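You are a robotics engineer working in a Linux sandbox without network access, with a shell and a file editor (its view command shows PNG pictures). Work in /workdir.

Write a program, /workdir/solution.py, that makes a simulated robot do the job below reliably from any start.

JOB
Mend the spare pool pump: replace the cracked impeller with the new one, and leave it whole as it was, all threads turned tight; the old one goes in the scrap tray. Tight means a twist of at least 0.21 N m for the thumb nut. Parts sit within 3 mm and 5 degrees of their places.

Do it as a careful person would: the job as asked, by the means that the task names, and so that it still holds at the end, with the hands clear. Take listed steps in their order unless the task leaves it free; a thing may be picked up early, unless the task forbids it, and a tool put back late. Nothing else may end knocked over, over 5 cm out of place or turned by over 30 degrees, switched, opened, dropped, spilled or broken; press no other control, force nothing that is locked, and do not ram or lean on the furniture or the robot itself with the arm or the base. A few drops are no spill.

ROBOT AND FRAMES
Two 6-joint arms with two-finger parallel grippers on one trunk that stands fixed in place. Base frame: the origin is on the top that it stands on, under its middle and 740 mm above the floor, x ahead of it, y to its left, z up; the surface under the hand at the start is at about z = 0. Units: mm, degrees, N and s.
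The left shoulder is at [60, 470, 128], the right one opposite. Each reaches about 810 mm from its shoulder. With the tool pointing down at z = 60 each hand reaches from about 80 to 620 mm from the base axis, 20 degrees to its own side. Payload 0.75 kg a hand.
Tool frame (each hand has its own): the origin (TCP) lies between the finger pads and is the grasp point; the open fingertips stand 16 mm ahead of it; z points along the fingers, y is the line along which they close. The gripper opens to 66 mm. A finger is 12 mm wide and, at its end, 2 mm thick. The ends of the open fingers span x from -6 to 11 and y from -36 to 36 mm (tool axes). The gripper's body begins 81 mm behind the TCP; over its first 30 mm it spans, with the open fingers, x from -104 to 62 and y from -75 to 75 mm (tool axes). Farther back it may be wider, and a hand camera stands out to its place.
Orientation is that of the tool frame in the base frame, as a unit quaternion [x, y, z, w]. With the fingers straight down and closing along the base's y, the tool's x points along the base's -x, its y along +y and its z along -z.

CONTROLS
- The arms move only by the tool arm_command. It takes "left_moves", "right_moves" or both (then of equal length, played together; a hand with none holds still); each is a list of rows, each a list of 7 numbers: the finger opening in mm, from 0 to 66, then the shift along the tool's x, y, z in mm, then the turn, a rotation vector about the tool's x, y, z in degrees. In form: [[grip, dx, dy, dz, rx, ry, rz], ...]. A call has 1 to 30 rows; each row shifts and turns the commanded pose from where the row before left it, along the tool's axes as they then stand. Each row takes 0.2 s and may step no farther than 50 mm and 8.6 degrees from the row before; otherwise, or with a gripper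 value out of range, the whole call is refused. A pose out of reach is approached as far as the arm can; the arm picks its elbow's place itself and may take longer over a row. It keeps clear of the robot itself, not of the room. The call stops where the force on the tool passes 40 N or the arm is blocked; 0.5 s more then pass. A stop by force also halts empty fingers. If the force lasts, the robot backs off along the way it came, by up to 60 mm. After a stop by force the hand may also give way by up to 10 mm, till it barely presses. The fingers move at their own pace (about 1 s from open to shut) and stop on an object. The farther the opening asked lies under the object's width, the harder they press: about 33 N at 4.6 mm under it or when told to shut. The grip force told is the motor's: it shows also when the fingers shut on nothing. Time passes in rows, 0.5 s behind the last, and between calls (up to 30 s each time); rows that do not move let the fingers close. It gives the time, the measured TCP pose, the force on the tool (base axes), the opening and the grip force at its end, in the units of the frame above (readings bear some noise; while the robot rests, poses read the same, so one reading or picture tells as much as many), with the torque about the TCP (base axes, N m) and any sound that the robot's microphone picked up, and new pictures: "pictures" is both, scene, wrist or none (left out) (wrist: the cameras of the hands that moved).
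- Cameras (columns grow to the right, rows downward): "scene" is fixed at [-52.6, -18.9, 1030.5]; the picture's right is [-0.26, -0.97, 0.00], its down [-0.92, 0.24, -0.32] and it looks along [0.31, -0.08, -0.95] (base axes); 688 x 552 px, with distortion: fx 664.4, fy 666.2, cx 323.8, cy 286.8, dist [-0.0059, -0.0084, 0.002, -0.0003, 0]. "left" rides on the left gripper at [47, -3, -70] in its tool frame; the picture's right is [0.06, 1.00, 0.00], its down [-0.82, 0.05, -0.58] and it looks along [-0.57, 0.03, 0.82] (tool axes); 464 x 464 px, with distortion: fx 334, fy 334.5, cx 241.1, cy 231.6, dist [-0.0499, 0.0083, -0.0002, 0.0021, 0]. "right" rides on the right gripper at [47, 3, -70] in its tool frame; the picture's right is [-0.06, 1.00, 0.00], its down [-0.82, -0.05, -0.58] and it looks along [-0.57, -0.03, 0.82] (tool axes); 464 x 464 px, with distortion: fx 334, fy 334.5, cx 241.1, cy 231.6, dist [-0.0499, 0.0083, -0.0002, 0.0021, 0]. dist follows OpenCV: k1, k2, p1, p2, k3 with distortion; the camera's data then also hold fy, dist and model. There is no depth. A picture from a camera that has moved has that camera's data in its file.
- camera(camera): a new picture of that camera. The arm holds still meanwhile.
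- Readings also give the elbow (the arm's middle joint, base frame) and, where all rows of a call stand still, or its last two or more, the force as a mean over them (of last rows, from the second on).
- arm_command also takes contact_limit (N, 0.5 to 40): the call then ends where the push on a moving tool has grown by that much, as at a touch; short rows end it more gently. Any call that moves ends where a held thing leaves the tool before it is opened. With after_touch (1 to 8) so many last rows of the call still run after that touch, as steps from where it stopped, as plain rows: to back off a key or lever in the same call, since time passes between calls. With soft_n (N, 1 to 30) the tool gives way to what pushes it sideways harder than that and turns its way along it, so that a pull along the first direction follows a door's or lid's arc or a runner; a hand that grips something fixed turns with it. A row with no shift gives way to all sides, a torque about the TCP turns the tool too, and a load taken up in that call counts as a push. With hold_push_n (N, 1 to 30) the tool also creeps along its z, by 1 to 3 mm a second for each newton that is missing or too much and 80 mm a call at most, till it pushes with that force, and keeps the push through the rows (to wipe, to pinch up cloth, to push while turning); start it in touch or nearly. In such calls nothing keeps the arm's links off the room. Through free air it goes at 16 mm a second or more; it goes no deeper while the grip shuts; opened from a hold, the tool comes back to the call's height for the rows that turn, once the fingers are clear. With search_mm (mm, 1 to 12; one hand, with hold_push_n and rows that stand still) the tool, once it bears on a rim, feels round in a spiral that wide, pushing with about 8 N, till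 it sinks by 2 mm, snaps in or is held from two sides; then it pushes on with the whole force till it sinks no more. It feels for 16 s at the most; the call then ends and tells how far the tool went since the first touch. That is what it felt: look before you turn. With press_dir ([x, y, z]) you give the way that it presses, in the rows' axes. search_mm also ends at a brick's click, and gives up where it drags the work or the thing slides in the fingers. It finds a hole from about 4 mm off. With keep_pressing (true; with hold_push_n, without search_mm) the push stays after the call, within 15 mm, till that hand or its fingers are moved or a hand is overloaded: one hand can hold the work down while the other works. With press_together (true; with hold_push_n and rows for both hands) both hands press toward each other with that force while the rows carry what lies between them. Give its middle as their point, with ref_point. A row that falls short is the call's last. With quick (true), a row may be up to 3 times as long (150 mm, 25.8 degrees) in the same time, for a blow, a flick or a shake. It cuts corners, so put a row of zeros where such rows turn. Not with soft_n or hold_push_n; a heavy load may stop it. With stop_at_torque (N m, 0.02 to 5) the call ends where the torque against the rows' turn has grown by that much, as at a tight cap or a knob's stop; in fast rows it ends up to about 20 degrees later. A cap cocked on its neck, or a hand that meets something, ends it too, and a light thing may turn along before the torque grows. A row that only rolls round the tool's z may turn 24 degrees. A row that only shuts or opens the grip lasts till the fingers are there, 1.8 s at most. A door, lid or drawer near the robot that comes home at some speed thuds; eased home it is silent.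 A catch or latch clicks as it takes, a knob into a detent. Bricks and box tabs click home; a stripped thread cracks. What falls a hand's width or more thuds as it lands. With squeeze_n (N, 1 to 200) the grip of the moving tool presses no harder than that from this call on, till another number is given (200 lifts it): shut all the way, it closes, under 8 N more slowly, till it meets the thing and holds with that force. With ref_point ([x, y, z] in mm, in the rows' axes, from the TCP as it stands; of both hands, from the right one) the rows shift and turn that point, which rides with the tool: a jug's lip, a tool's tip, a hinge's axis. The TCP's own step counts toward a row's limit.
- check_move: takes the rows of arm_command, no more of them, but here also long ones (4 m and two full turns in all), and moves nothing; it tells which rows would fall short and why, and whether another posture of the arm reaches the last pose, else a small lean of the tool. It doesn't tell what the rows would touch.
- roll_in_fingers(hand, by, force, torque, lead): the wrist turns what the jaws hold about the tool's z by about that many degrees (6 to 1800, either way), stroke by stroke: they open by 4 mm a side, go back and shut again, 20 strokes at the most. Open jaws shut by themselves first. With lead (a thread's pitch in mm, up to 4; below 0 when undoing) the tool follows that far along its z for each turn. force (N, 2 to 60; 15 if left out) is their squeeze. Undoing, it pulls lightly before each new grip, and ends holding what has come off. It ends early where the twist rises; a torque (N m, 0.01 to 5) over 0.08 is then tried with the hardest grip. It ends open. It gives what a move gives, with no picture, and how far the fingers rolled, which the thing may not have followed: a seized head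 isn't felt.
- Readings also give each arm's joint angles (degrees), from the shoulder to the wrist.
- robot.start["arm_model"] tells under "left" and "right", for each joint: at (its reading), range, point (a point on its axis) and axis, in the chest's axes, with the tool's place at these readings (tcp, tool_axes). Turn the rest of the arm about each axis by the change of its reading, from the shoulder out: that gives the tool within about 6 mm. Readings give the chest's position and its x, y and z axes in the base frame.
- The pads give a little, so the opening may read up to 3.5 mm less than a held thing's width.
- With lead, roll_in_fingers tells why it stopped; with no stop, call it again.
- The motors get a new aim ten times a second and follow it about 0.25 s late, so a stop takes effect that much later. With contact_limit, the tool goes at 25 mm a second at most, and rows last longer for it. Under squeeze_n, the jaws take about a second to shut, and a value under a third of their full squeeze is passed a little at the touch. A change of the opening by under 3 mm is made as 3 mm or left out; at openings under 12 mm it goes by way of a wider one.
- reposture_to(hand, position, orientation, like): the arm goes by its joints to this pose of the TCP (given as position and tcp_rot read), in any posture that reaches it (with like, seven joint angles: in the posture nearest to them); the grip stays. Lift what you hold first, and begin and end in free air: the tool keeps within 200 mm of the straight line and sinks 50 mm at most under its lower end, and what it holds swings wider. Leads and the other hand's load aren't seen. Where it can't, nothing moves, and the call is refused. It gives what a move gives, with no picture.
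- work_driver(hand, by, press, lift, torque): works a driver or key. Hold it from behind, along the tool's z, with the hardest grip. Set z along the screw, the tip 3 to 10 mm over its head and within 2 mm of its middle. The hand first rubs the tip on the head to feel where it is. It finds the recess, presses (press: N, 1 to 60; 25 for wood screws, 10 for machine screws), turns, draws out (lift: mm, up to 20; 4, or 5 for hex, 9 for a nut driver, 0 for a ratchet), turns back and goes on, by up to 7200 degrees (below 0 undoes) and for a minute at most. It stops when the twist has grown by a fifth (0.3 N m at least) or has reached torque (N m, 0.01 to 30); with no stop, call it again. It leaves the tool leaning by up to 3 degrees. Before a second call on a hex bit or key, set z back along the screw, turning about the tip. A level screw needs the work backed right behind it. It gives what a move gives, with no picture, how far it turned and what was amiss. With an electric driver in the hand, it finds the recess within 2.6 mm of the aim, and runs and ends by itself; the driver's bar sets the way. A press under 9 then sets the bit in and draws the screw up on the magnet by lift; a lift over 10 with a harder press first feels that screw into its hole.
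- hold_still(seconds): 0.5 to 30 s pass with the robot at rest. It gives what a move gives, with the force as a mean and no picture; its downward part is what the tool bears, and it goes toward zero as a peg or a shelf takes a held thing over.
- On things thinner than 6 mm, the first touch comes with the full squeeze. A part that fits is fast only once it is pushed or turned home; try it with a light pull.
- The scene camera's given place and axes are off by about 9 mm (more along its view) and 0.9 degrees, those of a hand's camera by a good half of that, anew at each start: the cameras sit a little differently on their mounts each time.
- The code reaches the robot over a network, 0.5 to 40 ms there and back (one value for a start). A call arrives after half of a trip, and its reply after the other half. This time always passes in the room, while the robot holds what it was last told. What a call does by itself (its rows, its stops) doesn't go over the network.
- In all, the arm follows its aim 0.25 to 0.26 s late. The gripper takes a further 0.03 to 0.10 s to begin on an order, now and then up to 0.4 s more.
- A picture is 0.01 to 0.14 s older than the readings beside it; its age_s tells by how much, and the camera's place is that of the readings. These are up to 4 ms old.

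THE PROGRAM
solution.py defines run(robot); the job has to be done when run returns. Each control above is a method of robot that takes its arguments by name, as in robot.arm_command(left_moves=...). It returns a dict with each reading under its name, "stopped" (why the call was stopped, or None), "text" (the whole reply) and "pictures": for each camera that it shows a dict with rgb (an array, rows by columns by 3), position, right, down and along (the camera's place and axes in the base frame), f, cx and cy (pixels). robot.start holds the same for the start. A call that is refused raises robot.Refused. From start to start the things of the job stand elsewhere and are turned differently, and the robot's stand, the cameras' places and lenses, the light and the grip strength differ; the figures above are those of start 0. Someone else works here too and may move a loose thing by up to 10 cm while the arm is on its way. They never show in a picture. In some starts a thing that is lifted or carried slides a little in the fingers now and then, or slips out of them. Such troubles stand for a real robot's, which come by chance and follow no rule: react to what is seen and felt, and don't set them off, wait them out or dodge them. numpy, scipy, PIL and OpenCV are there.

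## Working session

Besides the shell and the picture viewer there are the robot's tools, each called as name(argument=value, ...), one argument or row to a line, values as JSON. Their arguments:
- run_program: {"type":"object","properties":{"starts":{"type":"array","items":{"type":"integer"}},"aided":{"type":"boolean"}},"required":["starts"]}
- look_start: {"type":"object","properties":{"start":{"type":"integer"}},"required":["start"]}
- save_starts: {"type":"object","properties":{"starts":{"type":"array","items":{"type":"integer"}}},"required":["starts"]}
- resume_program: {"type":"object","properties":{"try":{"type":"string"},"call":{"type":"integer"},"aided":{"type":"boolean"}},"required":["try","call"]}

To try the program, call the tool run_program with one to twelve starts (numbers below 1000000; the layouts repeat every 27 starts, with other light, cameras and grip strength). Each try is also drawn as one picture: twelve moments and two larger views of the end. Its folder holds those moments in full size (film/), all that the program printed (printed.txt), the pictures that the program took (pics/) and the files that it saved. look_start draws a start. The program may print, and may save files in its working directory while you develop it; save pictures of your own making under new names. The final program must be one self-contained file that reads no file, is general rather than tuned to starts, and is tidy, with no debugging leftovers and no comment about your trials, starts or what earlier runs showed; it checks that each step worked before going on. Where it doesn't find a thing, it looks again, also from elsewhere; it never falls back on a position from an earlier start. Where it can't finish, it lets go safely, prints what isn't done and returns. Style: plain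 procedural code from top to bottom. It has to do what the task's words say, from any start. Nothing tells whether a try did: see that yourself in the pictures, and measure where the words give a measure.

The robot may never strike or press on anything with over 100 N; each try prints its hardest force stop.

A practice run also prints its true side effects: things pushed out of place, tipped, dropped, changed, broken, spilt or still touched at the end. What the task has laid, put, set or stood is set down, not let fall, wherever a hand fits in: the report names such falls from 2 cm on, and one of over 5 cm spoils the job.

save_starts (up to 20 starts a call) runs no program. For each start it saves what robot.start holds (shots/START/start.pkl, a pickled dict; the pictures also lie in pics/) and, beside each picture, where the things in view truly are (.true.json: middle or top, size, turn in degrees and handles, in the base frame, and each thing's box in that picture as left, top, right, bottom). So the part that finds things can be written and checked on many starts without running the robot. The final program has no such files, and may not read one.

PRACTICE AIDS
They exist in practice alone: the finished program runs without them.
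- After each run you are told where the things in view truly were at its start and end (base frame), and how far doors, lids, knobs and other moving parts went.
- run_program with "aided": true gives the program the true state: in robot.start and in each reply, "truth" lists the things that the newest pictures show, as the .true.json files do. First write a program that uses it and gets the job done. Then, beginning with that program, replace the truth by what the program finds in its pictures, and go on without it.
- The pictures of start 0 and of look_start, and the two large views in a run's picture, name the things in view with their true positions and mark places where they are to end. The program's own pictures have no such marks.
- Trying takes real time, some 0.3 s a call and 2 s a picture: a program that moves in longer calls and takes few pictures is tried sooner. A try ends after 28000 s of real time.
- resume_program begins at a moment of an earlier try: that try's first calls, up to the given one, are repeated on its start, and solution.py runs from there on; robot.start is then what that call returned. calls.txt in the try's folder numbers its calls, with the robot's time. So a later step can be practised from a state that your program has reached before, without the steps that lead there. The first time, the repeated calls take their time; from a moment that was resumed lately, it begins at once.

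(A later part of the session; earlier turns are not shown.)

run_program(
  starts=[2,5,22,23,4,8,12,15,16,21],
  aided=true,
)

```text
start 2: the program ran to its end; ended at 1925 s after 1159 calls; force stops 0; side effects: none; picture: runs/027_start2/film.png
truly, at the start (base frame, mm): new impeller middle [264.0, -77.0, 16.0], turned -75.0 degrees; pump housing middle [370.0, 71.0, 181.0], turned -90.0 degrees; thumb nut middle [338.0, 116.0, 202.0], turned -90.0 degrees; thumb nut middle [429.0, 116.0, 202.0], turned -90.0 degrees; thumb nut middle [338.0, 25.0, 202.0], turned -90.0 degrees; thumb nut middle [429.0, 25.0, 202.0], turned -90.0 degrees; spare scrap top [363.0, -279.0, 4.0], turned -90.0 degrees; scrap tray middle [363.0, -279.0, 15.0], turned -90.0 degrees; leaflet middle [609.0, -193.0, 133.0], turned -83.0 degrees
truly, at the end (base frame, mm): new impeller middle [383.0, 71.0, 158.0], turned -32.0 degrees; pump diffuser middle [383.0, 71.0, 161.0], turned -90.0 degrees; pump housing middle [370.0, 72.0, 181.0], turned -90.0 degrees; thumb nut middle [338.0, 116.0, 202.0], turned 16.0 degrees; thumb nut middle [429.0, 116.0, 202.0], turned 8.0 degrees; thumb nut middle [338.0, 25.0, 202.0], turned 21.0 degrees; thumb nut middle [429.0, 25.0, 202.0], turned -20.0 degrees; cracked impeller middle [365.0, -283.0, 20.0], turned -157.0 degrees; spare scrap top [364.0, -279.0, 4.0], turned -90.0 degrees; scrap tray middle [364.0, -279.0, 15.0], turned -90.0 degrees
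The first nut is tight, at about 0.40 N m.
The third nut is tight, at about 0.45 N m.
The second nut is tight, at about 0.43 N m.
The fourth nut is tight, at about 0.41 N m.
The pump is mended.

start 5: the program ran to its end; ended at 1603 s after 929 calls; force stops 0; side effects: none; picture: runs/027_start5/film.png
truly, at the start (base frame, mm): new impeller middle [190.0, -68.0, 16.0], turned -46.0 degrees; pump housing middle [334.0, -35.0, 181.0], turned -90.0 degrees; thumb nut middle [303.0, 10.0, 202.0], turned -90.0 degrees; thumb nut middle [394.0, 10.0, 202.0], turned -90.0 degrees; thumb nut middle [303.0, -81.0, 202.0], turned -90.0 degrees; thumb nut middle [394.0, -81.0, 202.0], turned -90.0 degrees; spare scrap top [328.0, -385.0, 4.0], turned -90.0 degrees; leaflet middle [528.0, -317.0, 133.0], turned -98.0 degrees; scrap tray middle [328.0, -385.0, 15.0], turned -90.0 degrees
truly, at the end (base frame, mm): pump housing middle [335.0, -36.0, 181.0], turned -90.0 degrees; thumb nut middle [303.0, 10.0, 202.0], turned 2.0 degrees; thumb nut middle [394.0, 10.0, 202.0], turned -14.0 degrees; thumb nut middle [303.0, -81.0, 202.0], turned -16.0 degrees; thumb nut middle [394.0, -81.0, 202.0], turned -9.0 degrees; cracked impeller middle [330.0, -387.0, 20.0], turned -79.0 degrees; spare scrap top [328.0, -385.0, 4.0], turned -90.0 degrees; scrap tray middle [328.0, -385.0, 15.0], turned -90.0 degrees; leaflet middle [528.0, -317.0, 133.0], turned -98.0 degrees
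Mishap: the old impeller isn't where it was.
Mishap: the new impeller isn't in its seat.
The first nut is tight, at about 0.41 N m.
The third nut is tight, at about 0.41 N m.
The second nut is tight, at about 0.50 N m.
The fourth nut is tight, at about 0.46 N m.
The pump is mended.

start 22: the program ran to its end; ended at 1952 s after 1176 calls; force stops 0; side effects: none; picture: runs/027_start22/film.png
truly, at the start (base frame, mm): new impeller middle [154.0, -252.0, 16.0], turned -21.0 degrees; pump housing middle [334.0, -35.0, 181.0], turned -90.0 degrees; thumb nut middle [303.0, 10.0, 202.0], turned -90.0 degrees; thumb nut middle [394.0, 10.0, 202.0], turned -90.0 degrees; thumb nut middle [303.0, -81.0, 202.0], turned -90.0 degrees; thumb nut middle [394.0, -81.0, 202.0], turned -90.0 degrees; spare scrap top [328.0, -385.0, 4.0], turned -90.0 degrees; scrap tray middle [328.0, -385.0, 15.0], turned -90.0 degrees; leaflet middle [564.0, -353.0, 133.0], turned -83.0 degrees
truly, at the end (base frame, mm): pump housing middle [334.0, -36.0, 181.0], turned -90.0 degrees; thumb nut middle [303.0, 10.0, 202.0], turned -28.0 degrees; thumb nut middle [394.0, 10.0, 202.0], turned -89.0 degrees; thumb nut middle [303.0, -81.0, 202.0], turned 2.0 degrees; thumb nut middle [394.0, -81.0, 202.0], turned 14.0 degrees; cracked impeller middle [328.0, -386.0, 20.0], turned -80.0 degrees; spare scrap top [328.0, -385.0, 4.0], turned -90.0 degrees; scrap tray middle [328.0, -385.0, 15.0], turned -90.0 degrees; leaflet middle [564.0, -353.0, 133.0], turned -83.0 degrees
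Mishap: the right hand was stopped on its way.
The first nut is tight, at about 0.38 N m.
The third nut is tight, at about 0.42 N m.
The second nut is tight, at about 0.42 N m.
The fourth nut is tight, at about 0.48 N m.
The pump is mended.

start 23: the program ran to its end; ended at 1037 s after 469 calls; force stops 0; side effects: none; picture: runs/027_start23/film.png
truly, at the start (base frame, mm): new impeller middle [185.0, 160.0, 16.0], turned -172.0 degrees; pump housing middle [334.0, 35.0, 181.0], turned -90.0 degrees; thumb nut middle [303.0, 81.0, 202.0], turned -90.0 degrees; thumb nut middle [394.0, 81.0, 202.0], turned -90.0 degrees; thumb nut middle [303.0, -10.0, 202.0], turned -90.0 degrees; thumb nut middle [394.0, -10.0, 202.0], turned -90.0 degrees; spare scrap top [201.0, -197.0, 4.0], turned -150.0 degrees; leaflet middle [578.0, -282.0, 133.0], turned -93.0 degrees; scrap tray middle [201.0, -197.0, 15.0], turned -150.0 degrees
truly, at the end (base frame, mm): new impeller middle [185.0, 160.0, 16.0], turned -172.0 degrees; pump diffuser middle [348.0, 34.0, 161.0], turned -90.0 degrees; pump housing middle [401.0, 99.0, 174.0], turned -43.0 degrees; thumb nut middle [222.0, 248.0, 10.0], turned -142.0 degrees; thumb nut middle [290.0, 235.0, 10.0], turned -112.0 degrees; thumb nut middle [335.0, -150.0, 10.0], turned -146.0 degrees; thumb nut middle [404.0, -163.0, 10.0], turned -135.0 degrees; cracked impeller middle [348.0, 35.0, 158.0], turned -90.0 degrees; spare scrap top [201.0, -197.0, 4.0], turned -150.0 degrees; leaflet middle [578.0, -282.0, 133.0], turned -93.0 degrees; scrap tray middle [201.0, -197.0, 15.0], turned -150.0 degrees
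Mishap: the left hand was stopped on its way.
Mishap: the housing can't be found.
Mishap: the housing can't be found.
Mishap: the housing can't be found.
Mishap: the housing can't be found.
Mishap: the housing can't be found.
Given up, as there were too many mishaps. Not done: take off the housing; take off the diffuser; take off the old impeller; put the old impeller in the scrap tray; fit the new impeller; fit the diffuser; fit the housing; screw the first nut on tight; screw the third nut on tight; screw the second nut on tight; screw the fourth nut on tight.

start 4: the program ran to its end; ended at 1883 s after 1030 calls; force stops 0; side effects: none; picture: runs/027_start4/film.png
truly, at the start (base frame, mm): new impeller middle [203.0, 17.0, 16.0], turned -28.0 degrees; pump housing middle [370.0, 71.0, 181.0], turned -90.0 degrees; thumb nut middle [338.0, 116.0, 202.0], turned -90.0 degrees; thumb nut middle [429.0, 116.0, 202.0], turned -90.0 degrees; thumb nut middle [338.0, 25.0, 202.0], turned -90.0 degrees; thumb nut middle [429.0, 25.0, 202.0], turned -90.0 degrees; spare scrap top [363.0, -279.0, 4.0], turned -90.0 degrees; scrap tray middle [363.0, -279.0, 15.0], turned -90.0 degrees
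truly, at the end (base frame, mm): pump housing middle [370.0, 71.0, 181.0], turned -90.0 degrees; thumb nut middle [338.0, 116.0, 202.0], turned 13.0 degrees; thumb nut middle [429.0, 116.0, 202.0], turned -57.0 degrees; thumb nut middle [338.0, 25.0, 202.0], turned 22.0 degrees; thumb nut middle [429.0, 25.0, 202.0], turned -48.0 degrees; cracked impeller middle [364.0, -275.0, 20.0], turned -119.0 degrees; spare scrap top [363.0, -279.0, 4.0], turned -90.0 degrees; scrap tray middle [363.0, -279.0, 15.0], turned -90.0 degrees
The first nut is tight, at about 0.51 N m.
The third nut is tight, at about 0.44 N m.
The second nut is tight, at about 0.49 N m.
The fourth nut is tight, at about 0.39 N m.
The pump is mended.

start 8: the program ran to its end; ended at 1967 s after 1156 calls; force stops 0; side effects: none; picture: runs/027_start8/film.png
truly, at the start (base frame, mm): new impeller middle [192.0, 2.0, 16.0], turned 160.0 degrees; pump housing middle [370.0, 71.0, 181.0], turned -90.0 degrees; thumb nut middle [338.0, 116.0, 202.0], turned -90.0 degrees; thumb nut middle [429.0, 116.0, 202.0], turned -90.0 degrees; thumb nut middle [338.0, 25.0, 202.0], turned -90.0 degrees; thumb nut middle [429.0, 25.0, 202.0], turned -90.0 degrees; spare scrap top [363.0, -279.0, 4.0], turned -90.0 degrees; scrap tray middle [363.0, -279.0, 15.0], turned -90.0 degrees
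truly, at the end (base frame, mm): pump housing middle [369.0, 71.0, 181.0], turned -90.0 degrees; thumb nut middle [338.0, 116.0, 202.0], turned 19.0 degrees; thumb nut middle [429.0, 116.0, 202.0], turned -13.0 degrees; thumb nut middle [338.0, 25.0, 202.0], turned 21.0 degrees; thumb nut middle [429.0, 25.0, 202.0], turned -113.0 degrees; cracked impeller middle [366.0, -282.0, 20.0], turned 81.0 degrees; spare scrap top [364.0, -279.0, 4.0], turned -90.0 degrees; scrap tray middle [364.0, -279.0, 15.0], turned -90.0 degrees
Mishap: the old impeller doesn't come down on its place.
Mishap: the old impeller doesn't come down on its place.
Mishap: the new impeller isn't in its seat.
The first nut is tight, at about 0.40 N m.
The third nut is tight, at about 0.44 N m.
The second nut is tight, at about 0.43 N m.
The fourth nut is tight, at about 0.41 N m.
The pump is mended.

start 12: the program ran to its end; ended at 97 s after 63 calls; force stops 0; side effects: none; picture: runs/027_start12/film.png
truly, at the start (base frame, mm): new impeller middle [213.0, -21.0, 16.0], turned 158.0 degrees; pump diffuser middle [383.0, 71.0, 161.0], turned -90.0 degrees; pump housing middle [370.0, 71.0, 181.0], turned -90.0 degrees; thumb nut middle [338.0, 116.0, 202.0], turned -90.0 degrees; thumb nut middle [429.0, 116.0, 202.0], turned -90.0 degrees; thumb nut middle [338.0, 25.0, 202.0], turned -90.0 degrees; thumb nut middle [429.0, 25.0, 202.0], turned -90.0 degrees; spare scrap top [363.0, -279.0, 4.0], turned -90.0 degrees; scrap tray middle [363.0, -279.0, 15.0], turned -90.0 degrees; leaflet middle [583.0, -225.0, 133.0], turned -88.0 degrees
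truly, at the end (base frame, mm): new impeller middle [213.0, -21.0, 16.0], turned 158.0 degrees; pump diffuser middle [383.0, 71.0, 161.0], turned -90.0 degrees; pump housing middle [370.0, 71.0, 181.0], turned -90.0 degrees; thumb nut middle [338.0, 116.0, 202.0], turned -90.0 degrees; thumb nut middle [429.0, 116.0, 202.0], turned -90.0 degrees; thumb nut middle [338.0, 25.0, 202.0], turned -90.0 degrees; thumb nut middle [429.0, 25.0, 202.0], turned -90.0 degrees; spare scrap top [363.0, -279.0, 4.0], turned -90.0 degrees; scrap tray middle [363.0, -279.0, 15.0], turned -90.0 degrees; leaflet middle [583.0, -225.0, 133.0], turned -88.0 degrees
Mishap: the left hand's camera doesn't find the pump.
Mishap: the left hand's camera doesn't find the pump.
Mishap: the left hand's camera doesn't find the pump.
Mishap: the left hand's camera doesn't find the pump.
Mishap: the left hand's camera doesn't find the pump.
Mishap: the left hand's camera doesn't find the pump.
Given up, as there were too many mishaps. Not done: get the left hand's bearings; get the right hand's bearings; find the new impeller; find the scrap tray; take off the first nut; take off the second nut; take off the third nut; take off the fourth nut; take off the housing; take off the diffuser; take off the old impeller; put the old impeller in the scrap tray; fit the new impeller; fit the diffuser; fit the housing; screw the first nut on tight; screw the third nut on tight; screw the second nut on tight; screw the fourth nut on tight.

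start 15: the program ran to its end; ended at 1948 s after 1184 calls; force stops 0; side effects: none; picture: runs/027_start15/film.png
truly, at the start (base frame, mm): new impeller middle [196.0, -232.0, 16.0], turned 142.0 degrees; pump diffuser middle [348.0, -35.0, 161.0], turned -90.0 degrees; pump housing middle [334.0, -35.0, 181.0], turned -90.0 degrees; thumb nut middle [303.0, 10.0, 202.0], turned -90.0 degrees; thumb nut middle [394.0, 10.0, 202.0], turned -90.0 degrees; thumb nut middle [303.0, -81.0, 202.0], turned -90.0 degrees; thumb nut middle [394.0, -81.0, 202.0], turned -90.0 degrees; cracked impeller middle [348.0, -35.0, 158.0], turned -90.0 degrees; spare scrap top [328.0, -385.0, 4.0], turned -90.0 degrees; scrap tray middle [328.0, -385.0, 15.0], turned -90.0 degrees; leaflet middle [578.0, -341.0, 133.0], turned -98.0 degrees
truly, at the end (base frame, mm): new impeller middle [348.0, -35.0, 158.0], turned -149.0 degrees; pump diffuser middle [347.0, -36.0, 161.0], turned -89.0 degrees; pump housing middle [334.0, -36.0, 181.0], turned -90.0 degrees; thumb nut middle [303.0, 10.0, 202.0], turned -43.0 degrees; thumb nut middle [394.0, 10.0, 202.0], turned -71.0 degrees; thumb nut middle [303.0, -81.0, 202.0], turned 13.0 degrees; thumb nut middle [394.0, -81.0, 202.0], turned 10.0 degrees; cracked impeller middle [329.0, -389.0, 20.0], turned -128.0 degrees; spare scrap top [328.0, -385.0, 4.0], turned -90.0 degrees; scrap tray middle [328.0, -385.0, 15.0], turned -90.0 degrees; leaflet middle [578.0, -341.0, 133.0], turned -98.0 degrees
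Mishap: the new impeller isn't where it was.
The first nut is tight, at about 0.49 N m.
The third nut is tight, at about 0.45 N m.
The second nut is tight, at about 0.46 N m.
The fourth nut is tight, at about 0.42 N m.
The pump is mended.

start 16: the program ran to its end; ended at 1835 s after 1018 calls; force stops 0; side effects: none; picture: runs/027_start16/film.png
truly, at the start (base frame, mm): new impeller middle [193.0, -25.0, 16.0], turned 27.0 degrees; pump housing middle [334.0, -35.0, 181.0], turned -90.0 degrees; thumb nut middle [303.0, 10.0, 202.0], turned -90.0 degrees; thumb nut middle [394.0, 10.0, 202.0], turned -90.0 degrees; thumb nut middle [303.0, -81.0, 202.0], turned -90.0 degrees; thumb nut middle [394.0, -81.0, 202.0], turned -90.0 degrees; spare scrap top [328.0, -385.0, 4.0], turned -90.0 degrees; scrap tray middle [328.0, -385.0, 15.0], turned -90.0 degrees; leaflet middle [588.0, -332.0, 133.0], turned -97.0 degrees
truly, at the end (base frame, mm): pump housing middle [334.0, -36.0, 181.0], turned -90.0 degrees; thumb nut middle [303.0, 10.0, 202.0], turned -74.0 degrees; thumb nut middle [394.0, 10.0, 202.0], turned 19.0 degrees; thumb nut middle [303.0, -81.0, 202.0], turned -2.0 degrees; thumb nut middle [394.0, -81.0, 202.0], turned 11.0 degrees; cracked impeller middle [328.0, -389.0, 20.0], turned 140.0 degrees; spare scrap top [328.0, -385.0, 4.0], turned -90.0 degrees; scrap tray middle [328.0, -385.0, 15.0], turned -90.0 degrees; leaflet middle [588.0, -332.0, 133.0], turned -97.0 degrees
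Mishap: the new impeller isn't where it was.
The first nut is tight, at about 0.49 N m.
The third nut is tight, at about 0.44 N m.
The second nut is tight, at about 0.41 N m.
The fourth nut is tight, at about 0.44 N m.
The pump is mended.

start 21: the program ran to its end; ended at 1616 s after 894 calls; force stops 0; side effects: none; picture: runs/027_start21/film.png
truly, at the start (base frame, mm): new impeller middle [187.0, -127.0, 16.0], turned -74.0 degrees; pump diffuser middle [277.0, 35.0, 161.0], turned -90.0 degrees; pump housing middle [264.0, 35.0, 181.0], turned -90.0 degrees; thumb nut middle [232.0, 81.0, 202.0], turned -90.0 degrees; thumb nut middle [323.0, 81.0, 202.0], turned -90.0 degrees; thumb nut middle [232.0, -10.0, 202.0], turned -90.0 degrees; thumb nut middle [323.0, -10.0, 202.0], turned -90.0 degrees; spare scrap top [257.0, -315.0, 4.0], turned -90.0 degrees; scrap tray middle [257.0, -315.0, 15.0], turned -90.0 degrees; leaflet middle [496.0, -283.0, 133.0], turned -86.0 degrees
truly, at the end (base frame, mm): pump diffuser middle [277.0, 35.0, 161.0], turned -90.0 degrees; pump housing middle [264.0, 36.0, 181.0], turned -90.0 degrees; thumb nut middle [232.0, 81.0, 202.0], turned 24.0 degrees; thumb nut middle [323.0, 81.0, 202.0], turned -30.0 degrees; thumb nut middle [232.0, -10.0, 202.0], turned -174.0 degrees; thumb nut middle [323.0, -10.0, 202.0], turned -78.0 degrees; cracked impeller middle [261.0, -323.0, 20.0], turned 32.0 degrees; spare scrap top [257.0, -315.0, 4.0], turned -90.0 degrees; leaflet middle [496.0, -283.0, 133.0], turned -86.0 degrees; scrap tray middle [257.0, -315.0, 15.0], turned -90.0 degrees
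Mishap: the new impeller isn't where it was.
The first nut is tight, at about 0.40 N m.
The third nut is tight, at about 0.40 N m.
The second nut is tight, at about 0.41 N m.
The fourth nut is tight, at about 0.45 N m.
The pump is mended.
```

```bash
cd /workdir/runs; for s in 2 5 22 23 4 8 12 15 16 21; do echo "== $s"; grep -E "TROUBLE|STOPPED|TEXT" 027_start$s/notes.txt | cut -c1-220 | head -20; done
```

```text
== 2
== 5
[359 719s] TROUBLE scrap old impeller the old impeller isn't where it was
[433 838s] TROUBLE put_in new impeller the new impeller isn't in its seat
== 22
[462 927s] STOPPED arm_command stopped in row 5 (right hand): the held thing left the tool; the commanded pose is now the measured one
[462 927s] TROUBLE put_in diffuser the right hand was stopped on its way
== 23
[298 703s] STOPPED arm_command stopped in row 6 (left hand): the held thing left the tool; the commanded pose is now the measured one
[298 703s] TROUBLE take_off housing the left hand was stopped on its way
[332 763s] TROUBLE take_off housing the housing can't be found
[366 830s] TROUBLE take_off housing the housing can't be found
[400 897s] TROUBLE take_off housing the housing can't be found
[434 964s] TROUBLE take_off housing the housing can't be found
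[468 1030s] TROUBLE take_off housing the housing can't be found
== 4
[75 165s] TEXT arm_command right hand out of reach, approached as far as the arm can: row 26 (row 26: the arm would meet the robot's body; short by 3.0 mm and 2.0 degrees)
== 8
[377 797s] TROUBLE take_off old impeller the old impeller doesn't come down on its place
[420 865s] TROUBLE scrap old impeller the old impeller doesn't come down on its place
[546 1046s] TROUBLE put_in new impeller the new impeller isn't in its seat
== 12
[11 20s] TROUBLE get_bearings left the left hand's camera doesn't find the pump
[21 34s] TROUBLE get_bearings left the left hand's camera doesn't find the pump
[31 47s] TROUBLE get_bearings left the left hand's camera doesn't find the pump
[41 61s] TROUBLE get_bearings left the left hand's camera doesn't find the pump
[51 75s] TROUBLE get_bearings left the left hand's camera doesn't find the pump
[61 88s] TROUBLE get_bearings left the left hand's camera doesn't find the pump
== 15
[408 849s] TROUBLE put_in new impeller the new impeller isn't where it was
== 16
[424 884s] TROUBLE put_in new impeller the new impeller isn't where it was
== 21
[402 816s] TROUBLE put_in new impeller the new impeller isn't where it was
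```

View /workdir/runs/027_start23/film.png

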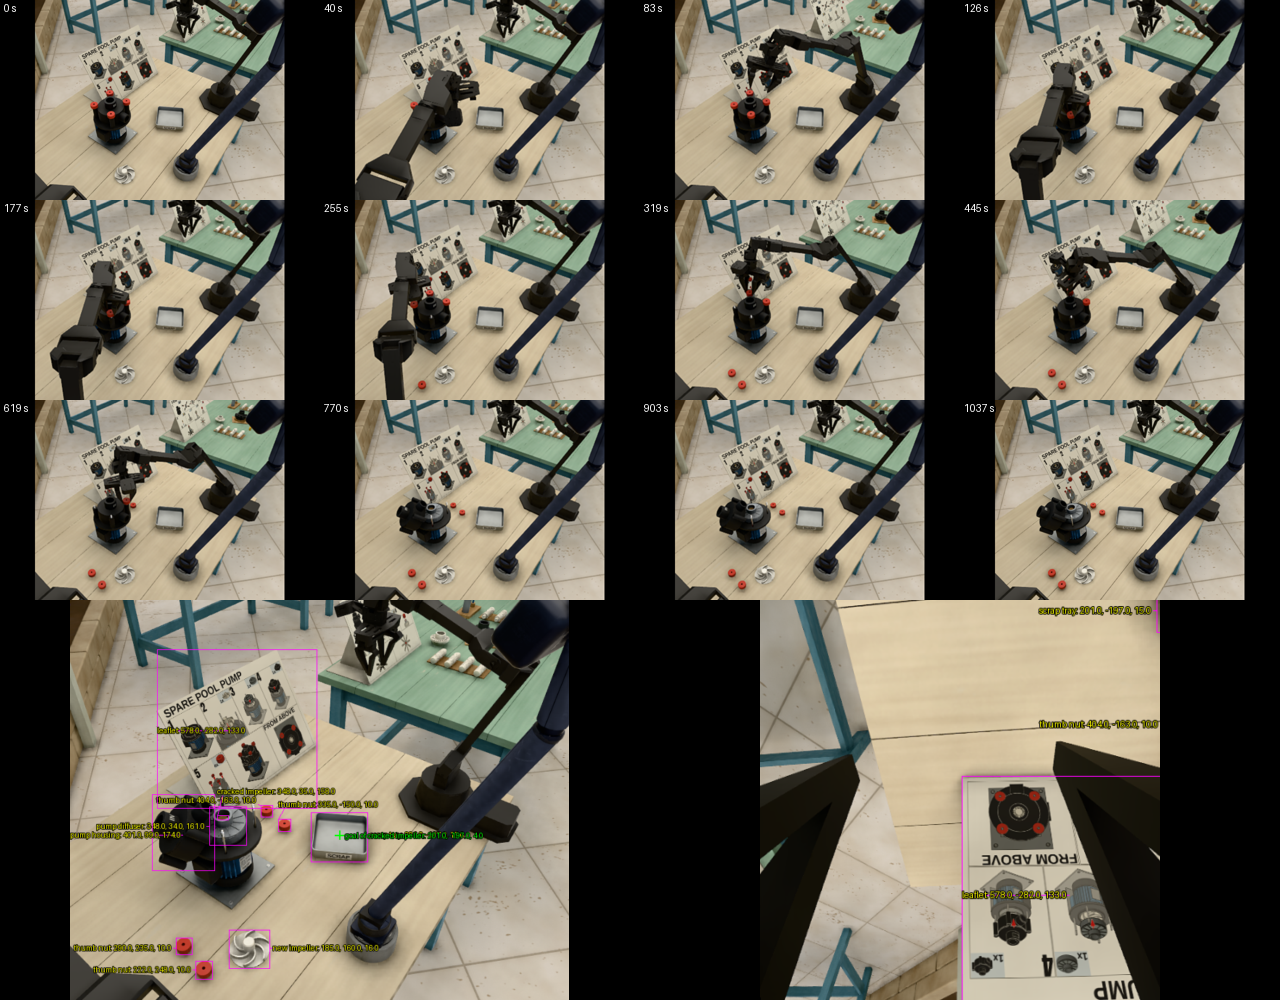

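```bash
cd /workdir/runs; echo 23; grep -n -B22 -A12 "STOPPED" 027_start23/notes.txt | cut -c1-250; echo 22; grep -B14 -A22 "STOPPED" 027_start22/notes.txt | cut -c1-250; sed -n 290,300p 027_start23/calls.txt | cut -c1-900
```

```text
23
218-[274 666s]   lower [ 344.02 -148.34   43.48] [0.33 0.61 0.16] [1.2, 0.5, 2.9]
219-[275 667s]   lower [ 344.08 -148.38   39.88] [ 0.39  0.57 -0.07] [-0.3, 0.3, 2.7]
220-[276 668s]   lower [ 344.54 -148.04   36.86] [0.85 0.91 0.29] [0.7, 1.1, 2.8]
221-[277 669s]   lower [ 344.69 -147.97   33.96] [0.99 0.98 0.77] [0.9, 1.2, 3.3]
222-[278 670s]   lower [ 344.84 -147.81   30.66] [1.15 1.14 0.84] [1.4, 1.3, 2.9]
223-[279 670s]   lower [ 345.5  -147.85   26.46] [1.81 1.1  0.02] [0.7, 1.1, 2.4]
224-[280 671s]   lower [ 345.61 -147.76   26.36] [1.91 1.2  3.29] [2.1, 2.3, 10.9]
225-[281 672s]   lower [ 346.05 -147.18   26.14] [2.36 1.77 6.44] [-0.4, 0.3, 15.2]
226-[285 676s] sight fourth nut score 0.85 q 0.92 [ 341.25 -147.57    0.19] -38.35 [0. 0.] moved [ 0.18  2.   -3.01] TRUE [335.0, -150.0] z[0.0, 19.0] yaw -146.0 tilt 0
227-[285 676s] CHECKPOINT s8
228-[285 676s] PICK left housing 2.50
229-[288 685s] sight housing score 0.54 q 0.76 [351.92  38.47 137.64] 0.60 [ 0.24 -0.12] moved [-0.12 -0.05 -0.36] TRUE [334.0, 35.0] z[138.0, 224.0] yaw -90.0 tilt 0
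230-[289 689s] settle 0 [-0.78  0.69  0.54] [ 0.44  0.21 -0.36] [ 0.    0.18 -0.25 -0.16 -0.04  0.08]
231-[291 692s] around housing q 0.91 [-0.43  0.64  0.43] [ 0.25  0.14 -0.  ]
232-[291 692s] settle 0 [ 1.54 -2.29 -0.24] [0.18 0.29 0.04] [-0.01 -0.15  0.3  -0.15 -0.31  0.03]
233-[292 693s] settle 1 [ 0.62 -0.99 -0.62] [-0.16 -0.05  0.23] [-0.02 -0.2   0.33 -0.15 -0.22 -0.07]
234-[293 694s] settle 2 [ 1.32  0.41 -0.19] [-0.06 -0.36  0.16] [ 0.   -0.16  0.23 -0.03 -0.06 -0.11]
235-[294 694s] settle 3 [-1.07  0.61 -0.51] [0.18 0.29 0.02] [-0.02 -0.15  0.19 -0.08 -0.16 -0.13]
236-[295 696s] closed housing 47.50 [ 0.31 -0.11  1.1 ] 32.90
237-[296 700s] lifted 47.50 [-0.19  1.35 -2.43] [-8.8, 14.8, -13.1]
238-[297 701s] hold housing q 0.95 [1.89 0.15 8.05] d [-2.72  0.03  1.33] [ 0.09 -0.95 -0.03] at [351.58  39.23 205.87] 0.62 TRUE [333.0, 36.0] z[205.0, 293.0] yaw -90.0 tilt 1
239-[297 701s] parking housing 0.97 [440. 230.   0.]
240:[298 703s] STOPPED arm_command stopped in row 6 (left hand): the held thing left the tool; the commanded pose is now the measured one
241-[298 703s] TROUBLE take_off housing the left hand was stopped on its way
242-[298 703s] CHECKPOINT trouble298
243-[302 712s] sight housing score 0.18 q 0.17 [308.52 242.32  -0.04] 0.70 [-0.  0.] moved [-120.53   72.04   -0.04] TRUE [401.0, 99.0] z[92.0, 255.0] yaw -43.0 tilt 49
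244-[304 714s] sight housing score 0.19 q 0.14 [320.83 248.13   1.74] 7.31 [0. 0.] moved [-108.22   77.86    1.74] TRUE [401.0, 99.0] z[92.0, 255.0] yaw -43.0 tilt 49
245-[306 716s] sight housing score 0.26 q 0.37 [352.   -12.62  -0.16] 17.79 [ 0. -0.] moved [ -77.06 -182.89   -0.16] TRUE [401.0, 99.0] z[92.0, 255.0] yaw -43.0 tilt 49
246-[308 719s] sight housing score 0.20 q 0.21 [317.42 223.64  -5.02] 0.49 [-0.  0.] moved [-111.63   53.37   -5.02] TRUE [401.0, 99.0] z[92.0, 255.0] yaw -43.0 tilt 49
247-[310 721s] sight housing score 0.18 q 0.36 [435.73  60.22   0.1 ] -41.31 [-0. -0.] moved [   6.68 -110.05    0.1 ] TRUE [401.0, 99.0] z[92.0, 255.0] yaw -43.0 tilt 49
248-[312 724s] sight housing score 0.26 q 0.32 [ 204.82 -166.89   -1.07] 30.32 [-0. -0.] moved [-224.24 -337.16   -1.07] TRUE [401.0, 99.0] z[92.0, 255.0] yaw -43.0 tilt 49
249-[314 727s] sight housing score 0.24 q 0.35 [336.41  37.91  -1.61] -35.91 [-0.  0.] moved [ -92.64 -132.37   -1.61] TRUE [401.0, 99.0] z[92.0, 255.0] yaw -43.0 tilt 49
250-[316 730s] sight housing score 0.18 q 0.16 [306.61 245.34  -0.25] 0.16 [ 0. -0.] moved [-122.44   75.07   -0.25] TRUE [401.0, 99.0] z[92.0, 255.0] yaw -43.0 tilt 49
251-[318 733s] sight housing score 0.16 q 0.22 [215.13 257.    -0.99] -34.14 [-0. -0.] moved [-213.92   86.73   -0.99] TRUE [401.0, 99.0] z[92.0, 255.0] yaw -43.0 tilt 49
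252-[320 736s] sight housing score 0.18 q 0.21 [298.11 282.65  -0.37] 42.90 [0. 0.] moved [-130.95  112.38   -0.37] TRUE [401.0, 99.0] z[92.0, 255.0] yaw -43.0 tilt 49
22
[449 908s] FITTED new impeller True [-0.02 -0.53  0.15] -0.38 [ 0.29 -0.13]
[449 908s] CHECKPOINT s13
[449 908s] PICK right diffuser 1.12
[451 913s] sight diffuser score 0.50 q 0.74 [ 290.42 -220.7     0.38] -38.03 [-0.   -0.02] moved [ 0.4   0.34 -0.22] TRUE [291.0, -220.0] z[0.0, 46.0] yaw -124.0 tilt 0
[452 914s] settle 0 [ 1.25 -1.17 -1.87] [ 0.02 -0.13 -0.09] [ 0.07 -0.14 -0.38  0.09  0.38 -0.  ]
[453 915s] settle 1 [-1.19  0.44  0.73] [-0.01  0.1   0.04] [ 0.01 -0.1  -0.37  0.05  0.29 -0.03]
[455 918s] around diffuser q 0.91 [ 0.04 -0.26  0.24] [-0.25 -0.06  3.  ]
[455 918s] settle 0 [0.04 1.78 0.17] [ 0.07  0.05 -3.09] [-0.09 -0.22 -0.14 -0.    0.18 -0.16]
[456 919s] settle 1 [0.75 1.38 1.47] [ 0.12 -0.23 -0.07] [-0.14 -0.2  -0.04  0.05  0.15 -0.27]
[457 920s] settle 2 [-0.54 -0.79 -0.52] [-0.06  0.21 -0.1 ] [-0.1  -0.2  -0.08 -0.01  0.12 -0.23]
[458 920s] settle 3 [ 0.37 -0.92 -0.44] [-0.01 -0.14  0.03] [-0.07 -0.17 -0.16  0.05  0.21 -0.23]
[459 922s] closed diffuser 38.60 [-0.32  0.21  0.3 ] 33.10
[460 924s] lifted 38.60 [-2.05 -0.7  -0.95] [-0.1, -0.3, -6.5]
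[461 924s] hold diffuser q 0.90 [3.49 1.36 6.88] d [-0.04  1.14 -0.12] [ 0.31 -0.04 -0.14] at [ 288.39 -221.51   11.8 ] -34.83 TRUE [289.0, -220.0] z[11.0, 58.0] yaw -124.0 tilt 0
[462 927s] STOPPED arm_command stopped in row 5 (right hand): the held thing left the tool; the commanded pose is now the measured one
[462 927s] TROUBLE put_in diffuser the right hand was stopped on its way
[462 927s] CHECKPOINT trouble462
[467 937s] sight diffuser score 0.46 q 0.75 [ 277.76 -213.46   -0.68] -40.73 [ 0. -0.] moved [-9.76  7.1  -0.68] TRUE [279.0, -213.0] z[0.0, 46.0] yaw -101.0 tilt 0
[467 937s] PICK right diffuser 1.24
[470 947s] sight diffuser score 0.46 q 0.87 [ 278.38 -213.92    0.34] -41.35 [0.06 0.12] moved [ 0.61 -0.46  1.03] TRUE [279.0, -213.0] z[0.0, 46.0] yaw -101.0 tilt 0
[471 948s] settle 0 [2.07 1.74 5.21] [ 0.68 -0.48 -0.03] [ 0.01  0.2   0.15  0.01  0.12 -0.14]
[472 949s] settle 1 [2.3  2.03 2.32] [ 0.67 -0.48 -0.16] [ 0.06  0.27  0.25  0.    0.28 -0.17]
[473 950s] settle 2 [ 0.15 -0.24  1.31] [-0.07  0.04  0.27] [ 0.08  0.31  0.31 -0.    0.15 -0.02]
[475 952s] around diffuser q 0.90 [ 0.16 -0.2   0.18] [-0.11 -0.15 -0.03]
[475 952s] settle 0 [0.86 1.9  1.59] [-0.23 -0.08  0.06] [-0.03  0.24  0.69  0.14 -0.17 -0.17]
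[476 953s] settle 1 [-0.49 -0.11  1.78] [ 0.48 -0.38  0.07] [-0.05  0.48  0.52  0.16 -0.   -0.19]
[477 954s] settle 2 [-0.61 -0.88 -0.11] [-0.01  0.04  0.17] [-0.04  0.54  0.43  0.13  0.02 -0.09]
[478 955s] settle 3 [-0.71 -0.67 -0.  ] [-0.01  0.15 -0.05] [-0.03  0.58  0.38  0.08 -0.01 -0.05]
[479 956s] closed diffuser 38.40 [ 0.89  0.52 -0.08] 32.60
[480 958s] lifted 38.40 [-0.44 -1.02 -0.29] [-1.1, -0.6, -6.1]
[481 959s] hold diffuser q 0.88 [2.84 1.12 6.94] d [-0.87  1.05 -0.04] [ 0.09 -0.3  -0.17] at [ 277.82 -214.62   12.73] -41.33 TRUE [278.0, -213.0] z[12.0, 59.0] yaw -101.0 tilt 0
[483 964s] hold diffuser q 0.92 [2.3  1.16 7.17] d [-0.56  0.08  0.23] [-0.06 -0.04 -0.13] at [347.04 -34.61 171.07] -0.40 TRUE [349.0, -33.0] z[171.0, 217.0] yaw -60.0 tilt 0
[484 965s] settle 0 [0.55 1.07 0.05] [-0.13  0.09  0.07] [-0.04  0.16  1.12  0.08 -0.44 -0.01]
[485 966s] settle 1 [0.45 1.06 0.05] [-0.13  0.09  0.07] [-0.04 -0.07  1.54  0.08 -0.69  0.01]
[486 967s] settle 2 [ 0.54 -0.03 -0.57] [-0.03 -0.11  0.04] [-0.03 -0.07  1.49  0.13 -0.63  0.04]
[487 968s] settle 3 [-0.87 -1.13 -0.38] [-0.23  0.05  0.04] [-0.05  0.02  1.3   0.16 -0.62  0.05]
[488 968s] settle 4 [-0.97 -0.24  0.64] [0.02 0.04 0.16] [-0.08  0.1   1.22  0.14 -0.62  0.08]
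290 690.9 s arm_command
291 691.6 s arm_command
292 692.6 s arm_command
293 693.6 s arm_command
294 694.5 s arm_command
295 696.1 s arm_command
296 700.2 s arm_command
297 700.9 s arm_command
298 703.2 s arm_command
299 704.2 s arm_command
300 705.1 s arm_command
```

```bash
cd /workdir/runs; for s in 5 15 16 21; do echo "== $s"; grep -B6 -A8 "isn't where it was" 027_start$s/notes.txt | cut -c1-250; done; ls 027_start12/views | head
```

```text
== 5
[355 707s] sight old impeller score 0.66 q 0.82 [148.92  29.95   0.42] 47.57 [ 0.01 -0.03] moved [ 0.33  0.04 -0.84] TRUE [162.0, 31.0] z[0.0, 31.0] yaw -42.0 tilt 0
[355 707s] CHECKPOINT s11
[357 713s] sight scrap tray score 0.83 q 0.92 [ 315.33 -386.25   -0.86] 0.03 [ 0. -0.] moved [-3.98  0.23 -1.58] TRUE [328.0, -385.0] z[0.0, 30.0] yaw -90.0 tilt 0
[357 713s] in tray? [-166.2   416.28    1.28]
[357 713s] PICK right old impeller 0.02
[359 719s] sight old impeller score 0.06 q 0.09 [141.27  29.11   1.91] 68.45 [-0.01 -0.04] moved [-7.65 -0.84  1.49] TRUE [210.0, 66.0] z[0.0, 31.0] yaw -42.0 tilt 0
[359 719s] TROUBLE scrap old impeller the old impeller isn't where it was
[359 719s] CHECKPOINT trouble359
[361 726s] sight scrap tray score 0.84 q 0.88 [ 315.32 -386.03   -1.18] -0.04 [ 0. -0.] moved [-0.    0.21 -0.32] TRUE [328.0, -385.0] z[0.0, 30.0] yaw -90.0 tilt 0
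[365 742s] sight old impeller score 0.66 q 0.83 [197.66  63.31  -0.31] 47.65 [0. 0.] moved [48.74 33.36 -0.73] TRUE [210.0, 66.0] z[0.0, 31.0] yaw -42.0 tilt 0
[365 742s] in tray? [-118.    449.25    0.87]
[365 742s] PICK right old impeller 0.40
[369 758s] sight old impeller score 0.69 q 0.82 [197.39  64.9    0.41] 47.63 [-0.07 -0.01] moved [-0.27  1.59  0.72] TRUE [210.0, 66.0] z[0.0, 31.0] yaw -42.0 tilt 0
[370 759s] settle 0 [-0.06 -0.26  2.37] [ 0.12  0.06 -0.04] [ 0.03  0.31 -0.65 -0.1   0.16 -0.06]
[372 761s] around old impeller q 0.84 [-0.28 -0.    0.23] [0.02 0.1  0.07]
== 15
[403 833s] sight old impeller score 0.67 q 0.83 [ 332.81 -386.93    3.  ] -37.88 [0.1 0.1] moved [ 0.12  0.   -1.5 ] TRUE [329.0, -389.0] z[4.0, 35.0] yaw -128.0 tilt 0
[406 842s] sight scrap tray score 0.73 q 0.92 [ 332.13 -383.33   -0.08] 0.27 [ 0. -0.] moved [0.23 0.04 0.11] TRUE [328.0, -385.0] z[0.0, 30.0] yaw -90.0 tilt 0
[406 842s] in tray? [ 0.67 -3.6   3.09]
[406 842s] CHECKPOINT s12
[406 842s] PICK right new impeller 0.98
[408 849s] sight new impeller score 0.08 q 0.17 [ 210.79 -233.41   -2.53] 0.32 [ 0.13 -0.09] moved [12.69 -3.35 -0.61] TRUE [252.0, -219.0] z[0.0, 31.0] yaw 137.0 tilt 0
[408 849s] TROUBLE put_in new impeller the new impeller isn't where it was
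[408 849s] CHECKPOINT trouble408
[411 858s] sight new impeller score 0.68 q 0.82 [ 255.38 -215.55    0.  ] -12.42 [ 0. -0.] moved [57.29 14.5   1.92] TRUE [252.0, -219.0] z[0.0, 31.0] yaw 137.0 tilt 0
[411 858s] PICK right new impeller 1.42
[414 869s] sight new impeller score 0.65 q 0.81 [ 254.64 -216.56   -0.25] -12.08 [ 0.24 -0.24] moved [-0.75 -1.   -0.25] TRUE [252.0, -219.0] z[0.0, 31.0] yaw 137.0 tilt 0
[415 870s] settle 0 [-0.41 -0.67  1.59] [ 0.43 -0.26 -0.11] [-0.07 -0.01 -0.17 -0.38  0.08  0.22]
[417 872s] around new impeller q 0.82 [ 0.21  0.05 -0.09] [ 0.03  0.06 -0.01]
[417 872s] settle 0 [-0.14 -0.32  0.41] [ 0.27  0.06 -0.06] [-0.13  0.08 -0.25 -0.24  0.14  0.02]
[418 873s] closed new impeller 21.80 [-0.2  -0.88 -1.5 ] 33.20
== 16
[417 861s] sight old impeller score 0.67 q 0.85 [ 325.69 -391.68    3.11] -130.26 [0.26 0.03] moved [ 0.51 -0.21 -0.17] TRUE [328.0, -389.0] z[4.0, 35.0] yaw 140.0 tilt 0
[420 869s] sight scrap tray score 0.76 q 0.68 [ 324.44 -383.63   -1.67] -0.36 [-0.  0.] moved [ 0.42  5.5  -0.66] TRUE [328.0, -385.0] z[0.0, 30.0] yaw -90.0 tilt 0
[420 869s] in tray? [ 1.3  -8.05  4.77]
[420 869s] CHECKPOINT s12
[420 869s] PICK left new impeller 4.85
[424 884s] sight new impeller score 0.05 q 0.06 [198.24 -40.2    0.13] 21.47 [0.04 0.02] moved [  4.48 -12.53   0.6 ] TRUE [106.0, 23.0] z[0.0, 31.0] yaw 28.0 tilt 0
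[424 884s] TROUBLE put_in new impeller the new impeller isn't where it was
[424 884s] CHECKPOINT trouble424
[429 902s] sight new impeller score 0.65 q 0.81 [107.18  23.78   0.02] -2.20 [ 0. -0.] moved [-86.57  51.45   0.5 ] TRUE [106.0, 23.0] z[0.0, 31.0] yaw 28.0 tilt 0
[429 902s] PICK right new impeller 6.45
[432 911s] sight new impeller score 0.64 q 0.79 [106.86  23.92   1.47] -2.43 [ 0.17 -0.14] moved [-0.32  0.14  1.45] TRUE [106.0, 23.0] z[0.0, 31.0] yaw 28.0 tilt 0
[433 912s] settle 0 [-1.88 -0.67 -0.83] [-0.42  0.03  0.11] [-0.15 -0.03 -0.17 -0.33  0.05  0.32]
[434 913s] settle 1 [ 1.52 -0.82 -0.84] [-0.31  0.1  -0.35] [-0.07 -0.09 -0.13 -0.36 -0.06  0.28]
[435 914s] settle 2 [ 0.71  0.4  -0.12] [ 0.14 -0.06  0.02] [-0.04 -0.09 -0.14 -0.34  0.02  0.3 ]
[437 916s] around new impeller q 0.82 [-0.07  0.02 -0.38] [0.05 0.08 0.01]
== 21
[395 792s] sight old impeller score 0.66 q 0.81 [ 256.36 -323.43    3.99] 122.01 [ 0.03 -0.05] moved [ 2.44 -7.54 -0.3 ] TRUE [261.0, -323.0] z[4.0, 35.0] yaw 32.0 tilt 0
[398 801s] sight scrap tray score 0.71 q 0.82 [ 255.85 -315.15    0.14] -0.08 [ 0. -0.] moved [ 2.77  0.21 -0.14] TRUE [257.0, -315.0] z[0.0, 30.0] yaw -90.0 tilt 0
[398 801s] in tray? [ 0.53 -8.28  3.85]
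[398 801s] CHECKPOINT s12
[398 801s] PICK left new impeller 5.15
[402 816s] sight new impeller score 0.06 q 0.12 [ 199.87 -137.14   -2.22] 31.30 [0.03 0.07] moved [16.11 -9.17 -1.76] TRUE [152.0, -82.0] z[0.0, 31.0] yaw -74.0 tilt 0
[402 816s] TROUBLE put_in new impeller the new impeller isn't where it was
[402 816s] CHECKPOINT trouble402
[406 833s] sight new impeller score 0.77 q 0.86 [148.65 -81.5   -1.19] 15.46 [0. 0.] moved [-35.1   46.47  -0.73] TRUE [152.0, -82.0] z[0.0, 31.0] yaw -74.0 tilt 0
[406 833s] PICK left new impeller 0.50
[410 849s] sight new impeller score 0.63 q 0.85 [148.6  -81.86  -0.46] 15.61 [-0.09 -0.22] moved [-0.05 -0.35  0.73] TRUE [152.0, -82.0] z[0.0, 31.0] yaw -74.0 tilt 0
[411 850s] settle 0 [-0.32  1.38  2.73] [ 0.02  0.06 -0.13] [-0.06  0.35 -0.29 -0.15 -0.05  0.04]
[412 851s] settle 1 [-0.02 -0.81  1.31] [-0.23 -0.   -0.13] [-0.06  0.36 -0.22 -0.16 -0.05  0.09]
[414 853s] around new impeller q 0.82 [0.14 0.14 0.12] [0.03 0.04 0.01]
[414 853s] settle 0 [ 0.39 -1.45  0.94] [-0.36 -0.39 -0.14] [-0.09  0.58 -0.49 -0.01  0.44  0.13]
0003_pump.pkl
0005_pump.pkl
0007_pump.pkl
0009_pump.pkl
0011_pump.pkl
0013_pump.pkl
0015_pump.pkl
0017_pump.pkl
0019_pump.pkl
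0021_pump.pkl
```

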